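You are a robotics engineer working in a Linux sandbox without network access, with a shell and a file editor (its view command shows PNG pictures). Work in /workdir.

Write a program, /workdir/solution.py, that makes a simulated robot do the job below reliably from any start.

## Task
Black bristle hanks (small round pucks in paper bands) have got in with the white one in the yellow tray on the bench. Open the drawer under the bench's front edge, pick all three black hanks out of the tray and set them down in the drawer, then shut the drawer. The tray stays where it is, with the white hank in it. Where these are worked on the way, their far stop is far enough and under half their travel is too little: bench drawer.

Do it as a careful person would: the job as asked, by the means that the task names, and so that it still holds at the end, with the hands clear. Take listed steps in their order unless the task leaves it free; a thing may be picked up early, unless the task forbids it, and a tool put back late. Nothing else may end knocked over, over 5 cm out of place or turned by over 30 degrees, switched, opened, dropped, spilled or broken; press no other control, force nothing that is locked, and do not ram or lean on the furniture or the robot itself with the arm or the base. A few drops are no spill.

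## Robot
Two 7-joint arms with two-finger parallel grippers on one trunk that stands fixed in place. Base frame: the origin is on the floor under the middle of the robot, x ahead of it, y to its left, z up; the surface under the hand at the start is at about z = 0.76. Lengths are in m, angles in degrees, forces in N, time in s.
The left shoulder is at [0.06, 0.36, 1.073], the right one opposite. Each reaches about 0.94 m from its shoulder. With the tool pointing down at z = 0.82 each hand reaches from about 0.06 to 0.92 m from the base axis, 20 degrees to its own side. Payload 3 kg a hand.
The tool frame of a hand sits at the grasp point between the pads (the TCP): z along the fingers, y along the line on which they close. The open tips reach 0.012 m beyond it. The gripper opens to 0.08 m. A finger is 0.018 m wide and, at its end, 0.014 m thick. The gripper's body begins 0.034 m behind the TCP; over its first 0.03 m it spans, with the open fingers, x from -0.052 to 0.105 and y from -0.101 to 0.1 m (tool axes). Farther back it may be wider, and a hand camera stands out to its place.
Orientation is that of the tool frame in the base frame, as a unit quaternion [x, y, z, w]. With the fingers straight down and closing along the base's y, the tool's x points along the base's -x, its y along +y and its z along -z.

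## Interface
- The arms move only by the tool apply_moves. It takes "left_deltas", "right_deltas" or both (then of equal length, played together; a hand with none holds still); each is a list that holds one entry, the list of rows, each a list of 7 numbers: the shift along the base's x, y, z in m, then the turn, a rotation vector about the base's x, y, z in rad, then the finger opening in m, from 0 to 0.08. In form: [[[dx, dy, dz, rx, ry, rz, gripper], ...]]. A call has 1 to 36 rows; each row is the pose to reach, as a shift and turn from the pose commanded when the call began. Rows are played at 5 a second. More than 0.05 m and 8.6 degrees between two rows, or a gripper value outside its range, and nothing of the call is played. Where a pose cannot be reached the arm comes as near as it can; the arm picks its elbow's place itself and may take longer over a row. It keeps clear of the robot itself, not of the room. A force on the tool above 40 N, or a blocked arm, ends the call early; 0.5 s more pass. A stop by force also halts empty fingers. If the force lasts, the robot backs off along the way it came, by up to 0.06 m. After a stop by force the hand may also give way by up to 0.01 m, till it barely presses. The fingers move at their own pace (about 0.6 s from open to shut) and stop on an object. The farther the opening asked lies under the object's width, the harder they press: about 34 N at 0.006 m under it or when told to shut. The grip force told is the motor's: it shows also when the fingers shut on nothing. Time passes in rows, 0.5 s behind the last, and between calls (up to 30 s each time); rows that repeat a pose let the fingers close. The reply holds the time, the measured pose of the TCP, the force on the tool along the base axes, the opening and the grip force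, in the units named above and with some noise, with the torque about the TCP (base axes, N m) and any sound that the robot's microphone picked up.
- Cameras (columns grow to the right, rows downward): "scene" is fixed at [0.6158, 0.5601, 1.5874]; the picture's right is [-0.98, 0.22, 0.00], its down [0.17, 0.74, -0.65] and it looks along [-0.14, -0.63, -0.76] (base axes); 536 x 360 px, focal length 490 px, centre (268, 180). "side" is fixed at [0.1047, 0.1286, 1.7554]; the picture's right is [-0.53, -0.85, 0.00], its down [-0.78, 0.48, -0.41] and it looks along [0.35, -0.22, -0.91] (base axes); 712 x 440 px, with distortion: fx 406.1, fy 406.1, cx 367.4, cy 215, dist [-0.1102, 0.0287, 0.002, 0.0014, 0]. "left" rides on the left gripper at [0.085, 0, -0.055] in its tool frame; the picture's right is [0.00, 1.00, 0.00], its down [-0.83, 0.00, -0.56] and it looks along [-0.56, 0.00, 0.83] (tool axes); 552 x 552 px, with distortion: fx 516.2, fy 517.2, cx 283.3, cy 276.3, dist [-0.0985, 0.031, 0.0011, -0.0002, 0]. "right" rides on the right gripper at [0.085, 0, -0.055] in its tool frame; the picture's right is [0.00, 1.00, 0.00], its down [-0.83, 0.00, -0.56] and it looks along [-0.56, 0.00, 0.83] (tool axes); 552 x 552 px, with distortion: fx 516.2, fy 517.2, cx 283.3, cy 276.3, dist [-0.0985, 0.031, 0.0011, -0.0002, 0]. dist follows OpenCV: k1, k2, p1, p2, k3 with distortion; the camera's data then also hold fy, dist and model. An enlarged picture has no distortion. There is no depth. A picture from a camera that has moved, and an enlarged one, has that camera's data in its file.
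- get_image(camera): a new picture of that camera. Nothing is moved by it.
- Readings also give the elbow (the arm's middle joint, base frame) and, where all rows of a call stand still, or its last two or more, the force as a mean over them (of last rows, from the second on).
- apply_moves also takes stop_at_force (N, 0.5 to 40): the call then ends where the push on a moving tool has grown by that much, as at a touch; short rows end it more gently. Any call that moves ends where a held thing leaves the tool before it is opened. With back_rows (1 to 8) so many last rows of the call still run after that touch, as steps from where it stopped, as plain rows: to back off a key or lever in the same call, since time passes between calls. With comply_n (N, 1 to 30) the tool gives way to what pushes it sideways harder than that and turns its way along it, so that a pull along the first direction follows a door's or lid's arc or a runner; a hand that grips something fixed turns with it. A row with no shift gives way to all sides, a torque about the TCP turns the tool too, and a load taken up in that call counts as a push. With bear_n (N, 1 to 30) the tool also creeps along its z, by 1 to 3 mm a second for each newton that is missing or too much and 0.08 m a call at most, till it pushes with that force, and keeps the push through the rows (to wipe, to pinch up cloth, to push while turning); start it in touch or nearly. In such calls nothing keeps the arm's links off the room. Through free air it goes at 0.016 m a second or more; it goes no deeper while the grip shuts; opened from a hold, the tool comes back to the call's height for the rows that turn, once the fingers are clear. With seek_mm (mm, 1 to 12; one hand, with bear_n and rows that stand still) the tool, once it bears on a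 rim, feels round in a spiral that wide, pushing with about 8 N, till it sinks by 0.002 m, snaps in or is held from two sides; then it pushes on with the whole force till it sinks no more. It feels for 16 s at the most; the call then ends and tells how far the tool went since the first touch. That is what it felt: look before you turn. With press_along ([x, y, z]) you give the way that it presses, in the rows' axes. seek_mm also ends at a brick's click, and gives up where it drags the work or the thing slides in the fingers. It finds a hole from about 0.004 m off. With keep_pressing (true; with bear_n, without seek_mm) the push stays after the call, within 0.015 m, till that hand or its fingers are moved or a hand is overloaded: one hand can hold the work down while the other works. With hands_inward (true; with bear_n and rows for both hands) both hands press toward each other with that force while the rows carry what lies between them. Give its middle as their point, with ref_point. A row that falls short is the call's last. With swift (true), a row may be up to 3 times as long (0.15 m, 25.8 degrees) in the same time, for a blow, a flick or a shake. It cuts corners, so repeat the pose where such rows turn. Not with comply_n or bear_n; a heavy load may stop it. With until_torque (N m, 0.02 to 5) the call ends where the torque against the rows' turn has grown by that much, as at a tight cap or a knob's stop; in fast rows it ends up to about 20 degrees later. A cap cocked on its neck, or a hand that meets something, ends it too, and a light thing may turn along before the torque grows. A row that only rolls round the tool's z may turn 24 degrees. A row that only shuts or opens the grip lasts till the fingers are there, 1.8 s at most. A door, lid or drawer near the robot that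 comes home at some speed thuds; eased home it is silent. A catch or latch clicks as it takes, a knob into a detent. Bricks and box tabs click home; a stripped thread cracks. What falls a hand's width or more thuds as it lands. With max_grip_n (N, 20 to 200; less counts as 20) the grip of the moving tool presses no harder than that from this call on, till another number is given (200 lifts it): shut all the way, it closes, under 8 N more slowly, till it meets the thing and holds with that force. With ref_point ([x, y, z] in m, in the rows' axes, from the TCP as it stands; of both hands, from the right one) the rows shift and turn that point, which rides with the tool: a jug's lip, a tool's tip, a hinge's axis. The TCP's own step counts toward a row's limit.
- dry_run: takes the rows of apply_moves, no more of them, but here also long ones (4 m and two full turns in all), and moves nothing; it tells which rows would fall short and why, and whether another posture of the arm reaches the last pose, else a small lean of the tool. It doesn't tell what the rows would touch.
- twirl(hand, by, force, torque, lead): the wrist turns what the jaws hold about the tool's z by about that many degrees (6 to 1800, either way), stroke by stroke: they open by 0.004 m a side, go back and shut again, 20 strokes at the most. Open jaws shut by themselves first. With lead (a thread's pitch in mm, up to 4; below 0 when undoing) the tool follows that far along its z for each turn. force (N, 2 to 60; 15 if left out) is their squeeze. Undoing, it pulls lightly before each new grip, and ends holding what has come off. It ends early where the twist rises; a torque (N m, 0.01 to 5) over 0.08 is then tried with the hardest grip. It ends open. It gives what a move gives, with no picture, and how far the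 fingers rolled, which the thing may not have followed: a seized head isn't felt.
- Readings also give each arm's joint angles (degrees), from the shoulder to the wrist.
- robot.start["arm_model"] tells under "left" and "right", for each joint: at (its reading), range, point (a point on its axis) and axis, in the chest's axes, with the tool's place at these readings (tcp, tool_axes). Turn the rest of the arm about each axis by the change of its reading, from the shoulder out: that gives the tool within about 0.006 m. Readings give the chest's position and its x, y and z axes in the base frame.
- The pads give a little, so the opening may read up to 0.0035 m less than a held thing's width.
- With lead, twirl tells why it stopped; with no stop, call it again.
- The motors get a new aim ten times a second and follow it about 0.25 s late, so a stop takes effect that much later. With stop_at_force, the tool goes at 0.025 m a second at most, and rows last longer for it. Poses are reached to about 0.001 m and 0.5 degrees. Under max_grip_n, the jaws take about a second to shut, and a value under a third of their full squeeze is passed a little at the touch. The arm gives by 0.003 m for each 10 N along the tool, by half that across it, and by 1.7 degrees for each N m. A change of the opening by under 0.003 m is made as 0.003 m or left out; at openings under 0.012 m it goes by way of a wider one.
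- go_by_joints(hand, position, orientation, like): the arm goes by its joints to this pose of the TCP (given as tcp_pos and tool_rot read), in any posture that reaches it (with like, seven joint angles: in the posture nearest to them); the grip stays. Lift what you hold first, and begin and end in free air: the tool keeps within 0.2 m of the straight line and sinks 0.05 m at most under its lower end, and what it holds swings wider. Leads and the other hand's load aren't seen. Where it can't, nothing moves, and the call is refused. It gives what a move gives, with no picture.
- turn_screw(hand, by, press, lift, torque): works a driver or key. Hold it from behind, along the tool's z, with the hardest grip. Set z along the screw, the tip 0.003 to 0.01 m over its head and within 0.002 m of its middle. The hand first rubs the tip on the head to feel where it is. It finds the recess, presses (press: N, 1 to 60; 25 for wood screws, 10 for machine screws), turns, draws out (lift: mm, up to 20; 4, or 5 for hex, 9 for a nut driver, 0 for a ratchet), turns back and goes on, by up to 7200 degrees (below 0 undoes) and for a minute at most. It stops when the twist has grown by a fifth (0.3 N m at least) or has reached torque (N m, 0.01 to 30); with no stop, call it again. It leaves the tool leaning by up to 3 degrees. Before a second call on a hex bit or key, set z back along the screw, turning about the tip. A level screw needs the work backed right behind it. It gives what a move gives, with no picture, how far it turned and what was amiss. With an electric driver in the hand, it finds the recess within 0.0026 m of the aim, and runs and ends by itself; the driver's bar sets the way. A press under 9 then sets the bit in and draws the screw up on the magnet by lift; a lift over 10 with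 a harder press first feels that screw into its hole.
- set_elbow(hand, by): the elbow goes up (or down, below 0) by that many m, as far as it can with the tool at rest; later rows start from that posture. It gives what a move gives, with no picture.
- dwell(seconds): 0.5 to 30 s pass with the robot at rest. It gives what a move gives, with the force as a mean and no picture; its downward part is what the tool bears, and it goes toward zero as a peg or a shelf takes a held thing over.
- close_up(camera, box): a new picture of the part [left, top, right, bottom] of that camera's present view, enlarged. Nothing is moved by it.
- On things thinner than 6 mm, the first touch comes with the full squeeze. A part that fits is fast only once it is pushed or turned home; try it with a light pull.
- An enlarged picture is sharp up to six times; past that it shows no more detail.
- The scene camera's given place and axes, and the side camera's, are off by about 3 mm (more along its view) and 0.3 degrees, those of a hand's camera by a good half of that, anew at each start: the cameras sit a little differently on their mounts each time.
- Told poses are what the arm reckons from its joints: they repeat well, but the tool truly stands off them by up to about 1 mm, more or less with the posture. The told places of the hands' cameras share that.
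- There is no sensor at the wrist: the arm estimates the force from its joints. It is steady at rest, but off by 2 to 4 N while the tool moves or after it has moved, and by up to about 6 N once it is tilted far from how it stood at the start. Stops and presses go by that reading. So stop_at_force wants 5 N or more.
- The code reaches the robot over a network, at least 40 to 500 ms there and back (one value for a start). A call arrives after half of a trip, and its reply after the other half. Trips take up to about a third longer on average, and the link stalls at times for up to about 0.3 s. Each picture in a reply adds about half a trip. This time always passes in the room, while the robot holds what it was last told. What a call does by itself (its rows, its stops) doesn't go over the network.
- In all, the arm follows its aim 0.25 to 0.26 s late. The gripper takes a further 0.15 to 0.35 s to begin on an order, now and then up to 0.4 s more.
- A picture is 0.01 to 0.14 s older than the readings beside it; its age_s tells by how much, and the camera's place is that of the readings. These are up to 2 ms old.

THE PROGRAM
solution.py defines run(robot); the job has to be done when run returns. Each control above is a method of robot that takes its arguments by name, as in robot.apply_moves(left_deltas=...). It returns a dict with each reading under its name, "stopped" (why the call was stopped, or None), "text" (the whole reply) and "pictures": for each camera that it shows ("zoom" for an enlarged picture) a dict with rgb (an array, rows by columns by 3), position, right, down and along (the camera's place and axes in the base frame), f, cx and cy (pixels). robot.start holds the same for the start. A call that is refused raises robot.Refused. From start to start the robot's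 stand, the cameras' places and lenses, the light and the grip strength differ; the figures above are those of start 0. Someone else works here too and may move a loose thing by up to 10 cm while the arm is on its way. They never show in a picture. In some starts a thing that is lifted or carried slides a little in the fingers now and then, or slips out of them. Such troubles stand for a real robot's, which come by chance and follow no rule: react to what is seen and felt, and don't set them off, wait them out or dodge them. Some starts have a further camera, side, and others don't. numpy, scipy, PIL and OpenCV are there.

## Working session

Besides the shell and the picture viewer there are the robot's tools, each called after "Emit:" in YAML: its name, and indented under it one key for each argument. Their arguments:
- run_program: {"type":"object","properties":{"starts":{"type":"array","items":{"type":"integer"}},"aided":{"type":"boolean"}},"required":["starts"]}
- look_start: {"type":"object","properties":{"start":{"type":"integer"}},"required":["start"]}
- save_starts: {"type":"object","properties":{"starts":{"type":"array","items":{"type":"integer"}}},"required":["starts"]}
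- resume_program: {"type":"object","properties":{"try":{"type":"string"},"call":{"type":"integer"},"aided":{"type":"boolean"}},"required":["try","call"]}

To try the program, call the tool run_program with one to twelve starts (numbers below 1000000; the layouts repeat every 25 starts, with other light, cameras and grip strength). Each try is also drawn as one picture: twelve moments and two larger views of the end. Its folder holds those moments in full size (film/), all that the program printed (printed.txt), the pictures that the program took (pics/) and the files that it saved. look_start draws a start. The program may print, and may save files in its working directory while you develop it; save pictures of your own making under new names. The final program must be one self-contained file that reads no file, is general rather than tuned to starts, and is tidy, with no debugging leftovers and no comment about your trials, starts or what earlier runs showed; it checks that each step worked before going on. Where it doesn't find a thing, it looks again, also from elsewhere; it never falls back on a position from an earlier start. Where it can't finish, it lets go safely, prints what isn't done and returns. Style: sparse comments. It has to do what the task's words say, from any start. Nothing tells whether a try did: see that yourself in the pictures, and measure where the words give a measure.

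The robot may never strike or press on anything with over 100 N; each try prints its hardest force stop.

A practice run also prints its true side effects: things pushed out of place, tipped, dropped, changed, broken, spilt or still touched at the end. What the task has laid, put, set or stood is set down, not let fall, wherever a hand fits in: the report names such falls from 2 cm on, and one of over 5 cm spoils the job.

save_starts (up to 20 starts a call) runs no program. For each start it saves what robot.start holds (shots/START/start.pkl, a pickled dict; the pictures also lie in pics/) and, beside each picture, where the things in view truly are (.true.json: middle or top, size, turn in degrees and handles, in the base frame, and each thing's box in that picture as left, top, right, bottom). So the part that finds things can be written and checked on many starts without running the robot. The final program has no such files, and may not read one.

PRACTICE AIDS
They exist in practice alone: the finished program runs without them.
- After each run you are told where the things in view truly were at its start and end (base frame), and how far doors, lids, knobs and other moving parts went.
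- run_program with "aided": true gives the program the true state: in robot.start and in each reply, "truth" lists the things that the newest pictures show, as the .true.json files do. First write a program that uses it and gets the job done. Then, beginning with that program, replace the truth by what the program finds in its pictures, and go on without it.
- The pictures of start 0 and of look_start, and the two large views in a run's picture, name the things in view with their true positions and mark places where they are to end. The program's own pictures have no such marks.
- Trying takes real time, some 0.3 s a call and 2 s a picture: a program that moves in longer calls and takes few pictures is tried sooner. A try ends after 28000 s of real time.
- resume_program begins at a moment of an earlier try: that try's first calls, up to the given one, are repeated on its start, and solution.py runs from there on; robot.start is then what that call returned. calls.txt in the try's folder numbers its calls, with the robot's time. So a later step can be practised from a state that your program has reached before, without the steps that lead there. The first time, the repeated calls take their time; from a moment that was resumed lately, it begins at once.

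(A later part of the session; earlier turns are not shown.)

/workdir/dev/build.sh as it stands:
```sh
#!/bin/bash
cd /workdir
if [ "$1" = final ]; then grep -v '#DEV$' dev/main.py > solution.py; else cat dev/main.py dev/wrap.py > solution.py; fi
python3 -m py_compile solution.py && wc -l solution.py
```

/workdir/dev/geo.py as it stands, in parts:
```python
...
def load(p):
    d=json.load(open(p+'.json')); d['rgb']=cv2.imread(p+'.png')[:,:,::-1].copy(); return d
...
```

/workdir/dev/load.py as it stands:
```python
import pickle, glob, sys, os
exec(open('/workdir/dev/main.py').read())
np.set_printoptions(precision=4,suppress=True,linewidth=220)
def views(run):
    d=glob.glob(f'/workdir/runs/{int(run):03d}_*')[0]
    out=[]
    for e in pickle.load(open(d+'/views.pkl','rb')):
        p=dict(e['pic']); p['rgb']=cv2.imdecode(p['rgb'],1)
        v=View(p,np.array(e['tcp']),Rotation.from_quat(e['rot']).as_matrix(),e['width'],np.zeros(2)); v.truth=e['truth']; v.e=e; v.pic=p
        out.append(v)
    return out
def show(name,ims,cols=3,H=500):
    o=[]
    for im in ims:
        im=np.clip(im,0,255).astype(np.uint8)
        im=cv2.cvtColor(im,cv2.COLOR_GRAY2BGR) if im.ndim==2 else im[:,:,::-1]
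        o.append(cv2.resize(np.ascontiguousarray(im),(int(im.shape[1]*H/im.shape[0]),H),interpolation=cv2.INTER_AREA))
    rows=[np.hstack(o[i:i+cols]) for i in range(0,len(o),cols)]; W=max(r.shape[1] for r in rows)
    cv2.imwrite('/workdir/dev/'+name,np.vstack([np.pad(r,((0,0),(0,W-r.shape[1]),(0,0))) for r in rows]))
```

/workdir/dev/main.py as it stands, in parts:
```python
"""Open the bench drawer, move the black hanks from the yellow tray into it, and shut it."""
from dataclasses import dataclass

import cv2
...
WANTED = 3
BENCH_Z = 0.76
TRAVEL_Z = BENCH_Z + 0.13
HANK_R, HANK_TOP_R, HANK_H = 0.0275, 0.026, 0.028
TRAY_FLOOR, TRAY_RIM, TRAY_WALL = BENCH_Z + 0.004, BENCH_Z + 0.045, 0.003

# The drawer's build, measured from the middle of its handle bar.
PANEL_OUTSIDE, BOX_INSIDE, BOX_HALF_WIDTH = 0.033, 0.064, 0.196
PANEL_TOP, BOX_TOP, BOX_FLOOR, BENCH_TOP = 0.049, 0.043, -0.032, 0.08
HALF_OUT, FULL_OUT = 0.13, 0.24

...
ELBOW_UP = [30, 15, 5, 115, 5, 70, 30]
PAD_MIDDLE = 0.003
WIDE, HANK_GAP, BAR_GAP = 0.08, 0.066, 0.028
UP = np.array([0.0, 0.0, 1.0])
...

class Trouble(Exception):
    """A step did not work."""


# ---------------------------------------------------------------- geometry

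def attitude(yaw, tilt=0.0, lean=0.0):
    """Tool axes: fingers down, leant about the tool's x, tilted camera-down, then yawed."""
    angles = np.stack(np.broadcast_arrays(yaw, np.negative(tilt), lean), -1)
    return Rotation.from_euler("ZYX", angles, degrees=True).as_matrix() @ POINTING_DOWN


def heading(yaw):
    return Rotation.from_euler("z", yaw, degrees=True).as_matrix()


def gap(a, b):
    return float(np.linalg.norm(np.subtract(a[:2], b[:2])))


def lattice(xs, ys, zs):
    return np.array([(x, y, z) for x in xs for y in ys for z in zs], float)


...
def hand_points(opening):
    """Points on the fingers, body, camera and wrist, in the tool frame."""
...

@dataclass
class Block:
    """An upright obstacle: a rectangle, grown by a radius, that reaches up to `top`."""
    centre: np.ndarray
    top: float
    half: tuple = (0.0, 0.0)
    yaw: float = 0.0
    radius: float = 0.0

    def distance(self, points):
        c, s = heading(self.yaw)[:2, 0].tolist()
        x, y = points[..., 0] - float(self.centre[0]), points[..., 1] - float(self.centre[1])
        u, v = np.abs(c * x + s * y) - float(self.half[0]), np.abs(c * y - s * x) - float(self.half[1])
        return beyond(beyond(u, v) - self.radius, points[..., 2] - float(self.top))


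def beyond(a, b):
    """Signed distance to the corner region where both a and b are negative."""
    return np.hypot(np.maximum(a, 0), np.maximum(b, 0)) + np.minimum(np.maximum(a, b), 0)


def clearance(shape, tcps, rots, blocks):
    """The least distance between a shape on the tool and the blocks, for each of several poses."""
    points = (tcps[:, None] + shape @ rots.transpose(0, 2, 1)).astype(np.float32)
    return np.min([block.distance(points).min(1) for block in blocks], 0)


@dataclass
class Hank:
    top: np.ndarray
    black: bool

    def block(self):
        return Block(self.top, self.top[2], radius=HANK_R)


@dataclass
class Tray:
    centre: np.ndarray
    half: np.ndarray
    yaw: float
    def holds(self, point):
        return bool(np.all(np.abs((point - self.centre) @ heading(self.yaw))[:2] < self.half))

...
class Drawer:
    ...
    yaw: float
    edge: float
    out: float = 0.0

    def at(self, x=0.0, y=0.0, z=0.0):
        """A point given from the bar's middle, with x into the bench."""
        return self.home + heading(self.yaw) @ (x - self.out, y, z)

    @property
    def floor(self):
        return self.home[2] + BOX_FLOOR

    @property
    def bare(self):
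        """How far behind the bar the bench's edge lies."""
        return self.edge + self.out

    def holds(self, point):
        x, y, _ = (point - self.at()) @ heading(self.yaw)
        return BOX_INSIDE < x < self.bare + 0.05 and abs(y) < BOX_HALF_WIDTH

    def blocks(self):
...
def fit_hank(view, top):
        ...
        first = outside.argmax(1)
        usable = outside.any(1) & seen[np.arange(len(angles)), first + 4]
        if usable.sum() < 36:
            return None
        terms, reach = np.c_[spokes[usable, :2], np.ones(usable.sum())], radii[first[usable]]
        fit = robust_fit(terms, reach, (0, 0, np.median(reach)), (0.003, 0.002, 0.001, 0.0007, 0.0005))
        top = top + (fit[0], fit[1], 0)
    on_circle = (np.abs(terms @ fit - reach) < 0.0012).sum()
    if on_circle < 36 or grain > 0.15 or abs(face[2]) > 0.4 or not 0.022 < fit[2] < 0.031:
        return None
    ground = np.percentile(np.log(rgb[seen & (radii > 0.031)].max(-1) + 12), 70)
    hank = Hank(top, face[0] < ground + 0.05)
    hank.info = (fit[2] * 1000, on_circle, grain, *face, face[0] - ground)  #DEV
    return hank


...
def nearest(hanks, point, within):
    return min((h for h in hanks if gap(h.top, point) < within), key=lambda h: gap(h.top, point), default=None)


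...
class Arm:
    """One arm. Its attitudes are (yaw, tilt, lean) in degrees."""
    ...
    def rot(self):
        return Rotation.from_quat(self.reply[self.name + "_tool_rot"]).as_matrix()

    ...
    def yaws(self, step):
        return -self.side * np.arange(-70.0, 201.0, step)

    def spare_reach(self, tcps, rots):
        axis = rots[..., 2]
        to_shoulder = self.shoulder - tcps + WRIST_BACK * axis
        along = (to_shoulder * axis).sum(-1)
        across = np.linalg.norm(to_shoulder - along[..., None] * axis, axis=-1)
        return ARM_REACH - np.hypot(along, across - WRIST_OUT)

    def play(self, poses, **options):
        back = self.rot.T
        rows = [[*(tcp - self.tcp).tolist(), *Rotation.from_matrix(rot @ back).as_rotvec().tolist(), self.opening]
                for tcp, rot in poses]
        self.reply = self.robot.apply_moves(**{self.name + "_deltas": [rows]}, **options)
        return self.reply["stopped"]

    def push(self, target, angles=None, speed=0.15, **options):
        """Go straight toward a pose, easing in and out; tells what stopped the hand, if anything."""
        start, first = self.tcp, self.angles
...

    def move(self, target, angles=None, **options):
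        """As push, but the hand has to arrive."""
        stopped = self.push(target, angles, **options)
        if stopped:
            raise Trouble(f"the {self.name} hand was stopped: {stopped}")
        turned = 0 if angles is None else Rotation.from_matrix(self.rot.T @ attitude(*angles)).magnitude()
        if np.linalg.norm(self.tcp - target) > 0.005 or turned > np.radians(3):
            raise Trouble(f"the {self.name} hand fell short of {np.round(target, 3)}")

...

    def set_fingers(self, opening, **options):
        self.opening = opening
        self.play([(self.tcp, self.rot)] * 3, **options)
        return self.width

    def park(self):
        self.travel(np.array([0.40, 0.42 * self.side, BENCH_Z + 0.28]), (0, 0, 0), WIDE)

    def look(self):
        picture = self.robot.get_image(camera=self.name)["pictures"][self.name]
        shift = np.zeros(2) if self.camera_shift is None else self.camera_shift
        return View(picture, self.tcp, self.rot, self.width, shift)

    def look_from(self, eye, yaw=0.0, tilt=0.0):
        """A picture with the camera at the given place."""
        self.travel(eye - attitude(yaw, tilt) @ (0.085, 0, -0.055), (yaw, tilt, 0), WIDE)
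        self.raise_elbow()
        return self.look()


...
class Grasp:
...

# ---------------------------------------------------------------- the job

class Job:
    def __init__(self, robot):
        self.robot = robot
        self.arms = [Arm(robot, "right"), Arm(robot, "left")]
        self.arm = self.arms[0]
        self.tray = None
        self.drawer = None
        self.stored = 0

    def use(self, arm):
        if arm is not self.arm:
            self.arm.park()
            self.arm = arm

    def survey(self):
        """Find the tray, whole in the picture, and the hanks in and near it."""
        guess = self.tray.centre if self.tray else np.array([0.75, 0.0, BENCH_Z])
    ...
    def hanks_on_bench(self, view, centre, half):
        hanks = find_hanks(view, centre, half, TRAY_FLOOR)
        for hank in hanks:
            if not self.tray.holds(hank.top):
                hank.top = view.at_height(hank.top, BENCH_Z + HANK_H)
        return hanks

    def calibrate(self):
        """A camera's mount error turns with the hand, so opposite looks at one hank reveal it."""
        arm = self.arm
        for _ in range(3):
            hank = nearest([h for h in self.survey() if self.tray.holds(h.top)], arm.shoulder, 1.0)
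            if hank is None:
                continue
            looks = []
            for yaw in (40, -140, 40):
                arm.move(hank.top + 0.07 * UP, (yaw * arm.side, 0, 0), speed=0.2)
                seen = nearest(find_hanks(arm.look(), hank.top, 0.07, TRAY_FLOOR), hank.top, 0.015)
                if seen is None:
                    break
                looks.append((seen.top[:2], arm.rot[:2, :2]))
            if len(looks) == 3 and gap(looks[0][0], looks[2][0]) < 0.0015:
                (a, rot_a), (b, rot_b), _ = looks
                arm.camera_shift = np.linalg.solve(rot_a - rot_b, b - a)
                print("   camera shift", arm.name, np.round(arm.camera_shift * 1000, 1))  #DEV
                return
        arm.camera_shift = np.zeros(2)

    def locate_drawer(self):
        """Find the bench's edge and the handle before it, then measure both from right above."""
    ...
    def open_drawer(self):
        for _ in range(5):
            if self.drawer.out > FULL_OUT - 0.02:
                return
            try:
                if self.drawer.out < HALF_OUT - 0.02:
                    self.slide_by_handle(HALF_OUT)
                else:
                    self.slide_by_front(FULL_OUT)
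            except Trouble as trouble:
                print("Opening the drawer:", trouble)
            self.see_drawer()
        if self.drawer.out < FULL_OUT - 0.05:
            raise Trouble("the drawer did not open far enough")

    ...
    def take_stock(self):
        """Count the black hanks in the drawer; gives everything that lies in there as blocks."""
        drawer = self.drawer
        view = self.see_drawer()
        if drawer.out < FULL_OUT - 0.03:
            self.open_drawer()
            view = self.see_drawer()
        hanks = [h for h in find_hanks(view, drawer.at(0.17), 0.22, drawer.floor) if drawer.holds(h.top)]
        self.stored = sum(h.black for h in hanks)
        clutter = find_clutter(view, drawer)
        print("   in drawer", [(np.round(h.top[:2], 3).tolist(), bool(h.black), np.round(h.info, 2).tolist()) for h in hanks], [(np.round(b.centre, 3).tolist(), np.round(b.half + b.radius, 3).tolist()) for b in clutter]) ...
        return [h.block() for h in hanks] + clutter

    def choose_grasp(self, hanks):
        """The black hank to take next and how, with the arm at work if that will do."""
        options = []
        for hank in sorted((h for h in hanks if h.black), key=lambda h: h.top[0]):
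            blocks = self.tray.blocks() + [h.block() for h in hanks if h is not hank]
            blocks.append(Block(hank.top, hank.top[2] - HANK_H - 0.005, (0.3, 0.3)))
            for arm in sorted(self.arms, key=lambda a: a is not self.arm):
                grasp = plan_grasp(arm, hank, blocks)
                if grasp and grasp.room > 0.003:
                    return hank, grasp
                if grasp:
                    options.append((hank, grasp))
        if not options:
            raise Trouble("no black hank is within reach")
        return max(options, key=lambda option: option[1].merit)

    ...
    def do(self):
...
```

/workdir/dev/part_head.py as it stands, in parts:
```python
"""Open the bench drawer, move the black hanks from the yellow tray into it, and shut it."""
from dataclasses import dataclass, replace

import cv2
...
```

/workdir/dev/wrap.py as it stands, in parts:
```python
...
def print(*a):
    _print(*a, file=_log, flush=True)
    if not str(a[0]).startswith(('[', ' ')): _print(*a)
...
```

```bash
cd /workdir/dev; cat > t_place.py <<'E'
from load import *
import itertools
class R:
    start=pickle.load(open('/workdir/shots/0/start.pkl','rb'))
arms={n:Arm(R,n) for n in('left','right')}
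def cands(grasp,drawer,clutter):
    x, y, yaw = lattice(np.arange(BOX_INSIDE + 0.04, drawer.bare - 0.035, 0.01), np.arange(-0.12, 0.121, 0.015), grasp.arm.yaws(15)).T
    tops = drawer.at(z=BOX_FLOOR + HANK_H) + np.c_[x, y, 0 * x] @ heading(drawer.yaw).T
    rots = attitude(yaw, grasp.tilt)
    tcps = tops - grasp.depth * UP - PAD_MIDDLE * rots[..., 2]
    blocks = drawer.blocks() + clutter
    room = np.minimum(clearance(hand_points(HANK_GAP + 0.004)[::3], tcps, rots, blocks), np.min([block.distance(tops - HANK_H * UP) for block in blocks], 0) - HANK_R)
    return x,y,yaw,tops,room
seqs=[('right',[(-12,.011),(-12,.011),(16,.008)]),('left',[(-12,.011),(-8,.011),(12,.011)]),('right',[(-8,.011),(4,.008),(28,.005)]),('right',[(0,.008),(4,.005),(32,.005)])]
for out in (0.234,0.244):
  for cap,wy,wx,wyaw in [(0.016,0.02,0,1e-5),(0.012,0.03,0,2e-5),(0.012,0.03,0.02,2e-5),(0.012,0.05,0.0,2e-5),(0.014,0.04,0.02,2e-5),(0.012,0.03,-0.02,2e-5)]:
    res=[]
    for n,seq in seqs:
        d=Drawer(np.array([0.502,0,0.68]),0,0.028,out)
        cl=[Block(d.at(0.2,0.15),d.floor+HANK_H,radius=0.031)]
        r=[]
        for tilt,depth in seq:
            g=Grasp(arms[n],0,tilt,depth,0,0)
            x,y,yaw,tops,room=cands(g,d,cl)
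            b=(np.minimum(room,cap)+wy*np.abs(y)-wx*x-wyaw*np.abs(yaw)).argmax()
            cl.append(Block(tops[b],tops[b][2],radius=0.03)); r.append(f'{x[b]*100:.0f},{y[b]*100:.0f},{yaw[b]:.0f}:{room[b]*1000:.0f}')
        res.append(' '.join(r))
    print(out,cap,wy,wx,' | '.join(res))
E
python3 t_place.py
```

```text
0.234 0.016 0.02 0 16,-8,5:18 16,4,5:21 21,-3,5:8 | 16,-8,-5:17 17,4,-5:19 11,8,-185:6 | 17,-8,5:18 19,4,-10:15 11,-2,170:15 | 18,-8,-25:16 19,4,-10:15 11,-6,200:14
0.234 0.012 0.03 0 14,-8,5:12 14,8,5:12 20,-3,5:14 | 14,-8,-5:12 16,6,10:15 20,-3,-5:14 | 16,-8,5:16 19,4,5:14 22,-4,-10:10 | 19,-8,5:13 19,4,5:15 12,-8,155:12
0.234 0.012 0.03 0.02 14,-8,5:12 14,8,5:12 20,-3,5:14 | 14,-8,-5:12 16,6,10:15 20,-3,-5:14 | 16,-8,5:16 19,4,5:14 12,4,155:12 | 18,-8,-10:12 19,4,5:15 12,4,155:12
0.234 0.012 0.05 0.0 14,-8,5:12 14,8,5:12 20,-3,5:14 | 14,-8,-5:12 16,6,10:15 20,-3,-5:14 | 16,-8,5:16 19,4,5:14 22,-4,-10:10 | 19,-8,5:13 19,4,5:15 12,-8,155:12
0.234 0.014 0.04 0.02 15,-8,5:15 15,8,20:15 20,2,-10:14 | 15,-8,-5:15 16,6,10:15 20,-3,10:10 | 16,-8,5:16 19,4,5:14 11,-2,170:15 | 18,-8,-25:16 19,4,5:15 11,-6,200:14
0.234 0.012 0.03 -0.02 17,-8,5:14 14,8,5:12 20,3,5:13 | 17,-8,-5:17 18,4,-5:17 12,-2,-185:13 | 18,-8,5:14 19,4,5:14 12,4,155:12 | 19,-8,5:13 19,4,5:15 12,-8,155:12
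0.244 0.016 0.02 0 16,-8,5:18 16,4,5:21 21,-3,5:9 | 16,-8,-5:17 16,8,25:18 20,-2,25:14 | 17,-8,5:18 20,4,5:17 12,3,155:17 | 19,-8,5:18 20,4,5:17 12,3,155:16
0.244 0.012 0.03 0 14,-8,5:12 14,8,5:12 21,-8,5:12 | 14,-8,-5:12 16,8,25:18 21,-8,-5:12 | 16,-8,5:16 18,8,35:14 22,-3,5:17 | 19,-8,5:18 18,8,35:15 12,-8,155:12
0.244 0.012 0.03 0.02 14,-8,5:12 14,8,5:12 21,-8,5:12 | 14,-8,-5:12 15,9,40:12 21,-8,-5:12 | 15,-9,35:14 18,8,35:14 22,-6,-10:18 | 17,-9,-40:15 18,8,35:15 21,-3,20:12
0.244 0.012 0.05 0.0 15,-9,35:12 14,8,5:12 21,-4,5:17 | 14,-8,-5:12 15,9,40:12 21,-8,-5:12 | 15,-9,35:14 18,8,35:14 22,-6,-10:18 | 17,-9,-40:15 18,8,35:15 22,-3,20:13
0.244 0.014 0.04 0.02 15,-8,5:15 15,8,20:15 21,-3,5:17 | 15,-8,-5:15 16,8,25:18 21,-3,-5:14 | 16,-8,5:16 18,8,35:14 22,-3,5:17 | 17,-9,-40:15 18,8,35:15 11,4,170:16
0.244 0.012 0.03 -0.02 18,-8,5:14 16,8,20:15 21,3,-10:10 | 18,-8,-5:17 19,4,-5:17 12,8,-170:15 | 19,-8,5:14 20,4,5:17 12,-8,155:12 | 20,-8,5:13 20,4,5:17 13,-8,155:12
```

```bash
cd /workdir/dev; cp main.py main_v2.py; python3 - <<'E'
s=open('main.py').read()
def rep(a,b):
    global s
    assert s.count(a)==1,(a,s.count(a))
    s=s.replace(a,b)
def cut(a,b,new):
    global s
    i=s.index(a); j=s.index(b,i) if b else len(s)
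    s=s[:i]+new+s[j:]
rep("HALF_OUT, FULL_OUT = 0.13, 0.24","HALF_OUT, FULL_OUT = 0.13, 0.248")
rep("TRAY_FLOOR, TRAY_RIM, TRAY_WALL = BENCH_Z + 0.004, BENCH_Z + 0.045, 0.003\n","TRAY_FLOOR, TRAY_RIM, TRAY_WALL = BENCH_Z + 0.004, BENCH_Z + 0.045, 0.003\nCARRY_Z = TRAY_RIM + 0.015 + HANK_H\n")
rep('''    top: np.ndarray
    black: bool

''','''    top: np.ndarray
    contrast: float

    @property
    def black(self):
        return self.contrast < -0.08

''')
rep("abs(face[2]) > 0.4 or","abs(face[2]) > 0.55 or")
rep("hank = Hank(top, face[0] < ground + 0.05)","hank = Hank(top, face[0] - ground)")
# Arm
rep('''    @property
    def angles(self):''','''    @property
    def holding(self):
        return self.width > 0.02 and self.reply[self.name + "_grip_force"] > 5

    @property
    def angles(self):''')
rep('''        self.reply = self.robot.apply_moves(**{self.name + "_deltas": [rows]}, **options)
''','''        try:
            self.reply = self.robot.apply_moves(**{self.name + "_deltas": [rows]}, **options)
        except self.robot.Refused as refusal:
            raise Trouble(f"a move was refused: {refusal}") from None
''')
cut("    def move(self","    def set_fingers",'''    def move(self, target, angles=None, exact=True, **options):
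        """As push, but nothing may stop the hand, and it has to arrive."""
        stopped = self.push(target, angles, **options)
        if stopped:
            raise Trouble(stopped)
        turned = 0 if angles is None else Rotation.from_matrix(self.rot.T @ attitude(*angles)).magnitude()
        if exact and (np.linalg.norm(self.tcp - target) > 0.005 or turned > np.radians(3)):
            raise Trouble(f"the {self.name} hand fell short of {np.round(target, 3)}")

    def rise(self, z=TRAVEL_Z):
        if self.tcp[2] < z - 0.005:
            self.move(np.append(self.tcp[:2], z), speed=0.12)

    def travel(self, target, angles, opening, exact=True):
        """Go to a free pose by way of a height that clears everything on the bench."""
        self.rise()
        self.opening = opening
        self.move(np.append(target[:2], max(target[2], TRAVEL_Z)), angles, exact, speed=0.2)
        if target[2] < TRAVEL_Z:
            self.move(target, angles)

    def raise_elbow(self):
        """Turning the hand far can swing the elbow out, toward postures that block low reaches."""
        if abs(self.reply[self.name + "_joint angles"][2]) > 35 and self.tcp[2] > TRAVEL_Z + 0.05:
            with suppress(self.robot.Refused):
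                self.reply = self.robot.go_by_joints(hand=self.name, position=self.tcp.tolist(), like=ELBOW_UP,
                                                     orientation=self.reply[self.name + "_tool_rot"])
            print("   elbow", self.reply[self.name + "_joint angles"], self.tcp)  #DEV

''')
rep("from dataclasses import dataclass\n","from contextlib import suppress\nfrom dataclasses import dataclass\n")
rep("(yaw, tilt, 0), WIDE)\n        self.raise_elbow()","(yaw, tilt, 0), WIDE, exact=False)\n        self.raise_elbow()")
rep('"""A picture with the camera at the given place."""','"""A picture with the camera at the given place, or as near as it comes."""')
rep("BENCH_Z + 0.28]), (0, 0, 0), WIDE)","BENCH_Z + 0.28]), (0, 0, 0), WIDE, exact=False)")
# planning
cut("@dataclass\nclass Grasp","# ---------------------------------------------------------------- the job",'''@dataclass
class Grasp:
    arm: Arm
    top: np.ndarray
    yaw: float
    tilt: float
    depth: float
    room: float = 0.0
    merit: float = 0.0

    @property
    def angles(self):
        return self.yaw, self.tilt, 0

    @property
    def tcp(self):
        """Where the TCP is when the pads' middle lies `depth` under the hank's top."""
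        return self.top - self.depth * UP - PAD_MIDDLE * attitude(*self.angles)[:, 2]


def likeness(arm, tops, yaws, failed):
    """How many of the failed poses each of these resembles."""
    return sum((np.linalg.norm(tops - pose.top, axis=-1) < 0.025) * (np.abs(yaws - pose.yaw) < 25)
               for pose in failed if pose.arm is arm)


def plan_grasp(arm, hank, blocks, failed):
    """The reachable grasp that keeps the hand farthest from the blocks, or None."""
    options = lattice(arm.yaws(5), np.arange(-32, 33, 4), (0.011, 0.008, 0.005))
    rots = attitude(*options.T[:2])
    tcps = hank.top - options[:, 2:] * UP - PAD_MIDDLE * rots[..., 2]
    keep = arm.spare_reach(tcps, rots) > 0.008
    if not keep.any():
        return None
    yaw, tilt, depth = options[keep].T
    room = clearance(hand_points(HANK_GAP), tcps[keep], rots[keep], blocks)
    merit = np.minimum(room, 0.008) + 0.25 * depth - 1e-4 * np.abs(tilt) - 8e-6 * np.abs(yaw)
    merit = merit - 0.004 * likeness(arm, hank.top, yaw, failed)
    best = merit.argmax()
    return Grasp(arm, hank.top, yaw[best], tilt[best], depth[best], room[best], merit[best])


def plan_set_down(grasp, drawer, clutter, failed):
    """The same hold at a roomy place in the drawer, toward a side so that the middle stays free."""
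    x, y, yaw = lattice(np.arange(BOX_INSIDE + 0.04, drawer.bare - 0.035, 0.01), np.arange(-0.15, 0.151, 0.015),
                        grasp.arm.yaws(15)).T
    tops = drawer.at(z=BOX_FLOOR + HANK_H) + np.c_[x, y, 0 * x] @ heading(drawer.yaw).T
    rots = attitude(yaw, grasp.tilt)
    tcps = tops - grasp.depth * UP - PAD_MIDDLE * rots[..., 2]
    blocks = drawer.blocks() + clutter
    room = np.minimum(clearance(hand_points(RELEASE_GAP)[::3], tcps, rots, blocks),
                      np.min([block.distance(tops - HANK_H * UP) for block in blocks], 0) - HANK_R)
    merit = np.minimum(room, 0.012) + 0.03 * np.abs(y) - 0.02 * x - 2e-5 * np.abs(yaw)
    best = (merit - 0.006 * likeness(grasp.arm, tops, yaw, failed) - (room < 0.003)).argmax()
    print("   set-down", np.round(tops[best], 3), yaw[best], "room", round(room[best], 4))  #DEV
    if room[best] < 0.003:
        raise Trouble("there is no room for a hank in the drawer")
    return replace(grasp, top=tops[best], yaw=yaw[best])


''')
rep("from dataclasses import dataclass\n","from dataclasses import dataclass, replace\n")
rep("WIDE, HANK_GAP, BAR_GAP = 0.08, 0.066, 0.028","WIDE, RELEASE_GAP, HANK_GAP, BAR_GAP = 0.08, 0.07, 0.066, 0.028")
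rep("        self.stored = 0\n","        self.stored = 0\n        self.failed = []\n")
rep('''            self.arm.park()
            self.arm = arm
''','''            self.arm.park()
            self.arm = arm
        if arm.camera_shift is None:
            self.calibrate()
''')
rep('''        arm = self.arm
        for _ in range(3):
            hank = nearest([h for h in self.survey() if self.tray.holds(h.top)], arm.shoulder, 1.0)''','''        arm = self.arm
        arm.camera_shift = np.zeros(2)
        for _ in range(3):
            hank = nearest(self.survey(), arm.shoulder, 1.0)''')
rep('''                return
        arm.camera_shift = np.zeros(2)
''','''                return
''')
rep("arm.move(hank.top + 0.07 * UP, (yaw * arm.side, 0, 0), speed=0.2)","arm.move(hank.top + 0.07 * UP, (yaw * arm.side, 0, 0), exact=False, speed=0.2)")
rep("if self.drawer.out > FULL_OUT - 0.02:","if self.drawer.out > FULL_OUT - 0.025:")
rep("if drawer.out < FULL_OUT - 0.03:","if drawer.out < FULL_OUT - 0.035:")
cut("    def choose_grasp",None,'''    def search(self):
        """The hanks in and near the tray; looks farther afield while a black one is missing."""
        hanks = self.survey()
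        for dx, dy in ((-0.1, 0), (0.03, 0), (-0.05, -0.25), (-0.05, 0.2)):
            if self.stored >= WANTED or any(h.black for h in hanks):
                break
            spot = self.tray.centre + (dx, dy, 0)
            seen = self.hanks_on_bench(self.arm.look_from(spot + (-0.12, 0, 0.36), tilt=-12), spot, 0.3)
            hanks += [h for h in seen if nearest(hanks, h.top, 0.03) is None]
        print("   tray", self.tray, [(np.round(h.top[:2], 4).tolist(), bool(h.black), np.round(h.info, 2).tolist()) for h in hanks])  #DEV
        return hanks

    def choose_grasp(self, hanks):
        """How to take the next black hank: the nearest first, and with the arm at work if that will do."""
        options = []
        for arm in sorted(self.arms, key=lambda a: a is not self.arm):
            for hank in sorted((h for h in hanks if h.black), key=lambda h: h.top[0]):
                blocks = self.tray.blocks() + [h.block() for h in hanks if h is not hank]
                blocks.append(Block(hank.top, hank.top[2] - HANK_H - 0.005, (0.3, 0.3)))
                grasp = plan_grasp(arm, hank, blocks, self.failed)
                if grasp and grasp.room > 0.003:
                    return grasp
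                if grasp:
                    options.append(grasp)
        if not options:
            raise Trouble("no black hank is within reach")
        return max(options, key=lambda grasp: grasp.merit + 0.002 * (grasp.arm is self.arm))

    def pick(self, grasp, hanks):
        """Take hold of the hank if a close look finds things as planned."""
        arm = self.arm
        arm.travel(grasp.tcp + 0.07 * UP, grasp.angles, HANK_GAP)
        close = self.hanks_on_bench(arm.look(), grasp.top, 0.12)
        seen = nearest(close, grasp.top, 0.008)
        print("   close", [(np.round(h.top[:2], 4).tolist(), bool(h.black), np.round(h.info, 2).tolist()) for h in close])  #DEV
        if seen is None or seen.contrast > 0.2 or any(nearest(hanks, h.top, 0.01) is None for h in close):
            raise Trouble("the hanks are no longer as they were seen")
        grasp.top = seen.top
        arm.move(grasp.tcp + 0.045 * UP, grasp.angles)
        arm.move(grasp.tcp, grasp.angles, stop_at_force=9)
        if not 0.046 < arm.set_fingers(0.0, max_grip_n=35) < 0.06:
            raise Trouble("the fingers did not close on a hank")

    def carry(self, target, angles, **options):
        stopped = self.arm.push(target, angles, **options)
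        if not self.arm.holding:
            raise Slip("the hank slipped out of the fingers")
        if stopped or np.linalg.norm(self.arm.tcp - target) > 0.005:
            raise Trouble(stopped or "the hand fell short")

    def set_down(self, place):
        """Carry the hank over the tray's rim to its place, lower it until it bears, and only then let go."""
        arm, level = self.arm, CARRY_Z - place.top[2] + place.tcp[2]
        self.carry(np.append(arm.tcp[:2], level), None, speed=0.08)
        self.carry(np.append(place.tcp[:2], level), place.angles)
        self.carry(place.tcp + 0.055 * UP, place.angles, speed=0.1)
        self.carry(place.tcp + 0.016 * UP, place.angles, stop_at_force=10)
        touched = arm.push(place.tcp - 0.016 * UP, place.angles, speed=0.008, stop_at_force=6)
        print("   touch at", np.round(arm.tcp - place.tcp, 4))  #DEV
        if not touched:
            raise Trouble("the hank met no floor")
        self.release()

    def release(self):
        self.arm.set_fingers(RELEASE_GAP)
        self.arm.move(self.arm.tcp + 0.035 * UP, speed=0.06)

    def move_hank(self, grasp, place, hanks):
        """One try at one hank; where it can't be set down, it goes back to where it stood."""
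        doing = grasp
        try:
            self.pick(grasp, hanks)
            doing = place
            self.set_down(place)
        except Trouble as trouble:
            print("Moving a hank:", trouble)
            if not isinstance(trouble, Slip):
                self.failed.append(doing)
            if doing is place and self.arm.holding:
                with suppress(Slip):
                    self.set_down(grasp)
            elif self.arm.width < 0.06:
                self.arm.set_fingers(HANK_GAP)

    def move_hanks(self):
        for _ in range(5 * WANTED):
            clutter = self.take_stock()
            hanks = self.search()
            if not any(h.black for h in hanks):
                break
            grasp = self.choose_grasp(hanks)
            print("   grasp", grasp.arm.name, grasp.yaw, grasp.tilt, grasp.depth, "room", grasp.room)  #DEV
            if grasp.arm is self.arm:
                self.move_hank(grasp, plan_set_down(grasp, self.drawer, clutter, self.failed), hanks)
            else:
                self.use(grasp.arm)
        if self.stored < WANTED:
            raise Trouble(f"only {self.stored} of {WANTED} are seen in the drawer")
        if not any(self.tray.holds(h.top) and not h.black for h in hanks):
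            print("The white hank is not seen in the tray.")

    def get_ready(self):
        """Take the arm that is nearer to the black hanks, and find the drawer with it."""
        self.arms[1].park()
        spots = [h.top for h in self.survey() if h.black] or [self.tray.centre]
        self.use(min(self.arms, key=lambda arm: max(gap(spot, arm.shoulder) for spot in spots)))
        self.locate_drawer()

    def withdraw(self):
        """Leave nothing in the fingers and the hand clear of everything."""
        if self.arm.holding:
            self.arm.push(self.arm.tcp - 0.2 * UP, stop_at_force=6)
            self.release()
        self.arm.park()


def attempt(step, what):
    try:
        step()
    except Trouble as trouble:
        print(f"Not done: {what}: {trouble}.")
        return False
    return True


def run(robot):
    job = Job(robot)
    if not attempt(job.get_ready, "anything of the job"):
        attempt(job.withdraw, "clearing the hand")
        return
    if not attempt(job.open_drawer, "opening the drawer and moving the black hanks") or \\
            not attempt(job.move_hanks, "moving all black hanks into the drawer"):
        attempt(job.withdraw, "clearing the hand")
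    attempt(job.shut_drawer, "shutting the drawer")
    attempt(job.withdraw, "clearing the hand")
''')
rep('''class Trouble(Exception):
    """A step did not work."""
''','''class Trouble(Exception):
    """A step did not work."""


class Slip(Trouble):
    """The carried hank has left the fingers."""
''')
open('main.py','w').write(s)
E
./build.sh; grep -n "def calibrate" -A24 main.py
```

```text
913 solution.py
610:    def calibrate(self):
611-        """A camera's mount error turns with the hand, so opposite looks at one hank reveal it."""
612-        arm = self.arm
613-        arm.camera_shift = np.zeros(2)
614-        for _ in range(3):
615-            hank = nearest(self.survey(), arm.shoulder, 1.0)
616-            if hank is None:
617-                continue
618-            looks = []
619-            for yaw in (40, -140, 40):
620-                arm.move(hank.top + 0.07 * UP, (yaw * arm.side, 0, 0), exact=False, speed=0.2)
621-                seen = nearest(find_hanks(arm.look(), hank.top, 0.07, TRAY_FLOOR), hank.top, 0.015)
622-                if seen is None:
623-                    break
624-                looks.append((seen.top[:2], arm.rot[:2, :2]))
625-            if len(looks) == 3 and gap(looks[0][0], looks[2][0]) < 0.0015:
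626-                (a, rot_a), (b, rot_b), _ = looks
627-                arm.camera_shift = np.linalg.solve(rot_a - rot_b, b - a)
628-                print("   camera shift", arm.name, np.round(arm.camera_shift * 1000, 1))  #DEV
629-                return
630-
631-    def locate_drawer(self):
632-        """Find the bench's edge and the handle before it, then measure both from right above."""
633-        for back, aside in ((0.2, 0), (0.3, 0), (0.2, -0.2), (0.2, 0.2), (0.1, 0)):
634-            guess = self.tray.centre + (-back, aside, 0)
```

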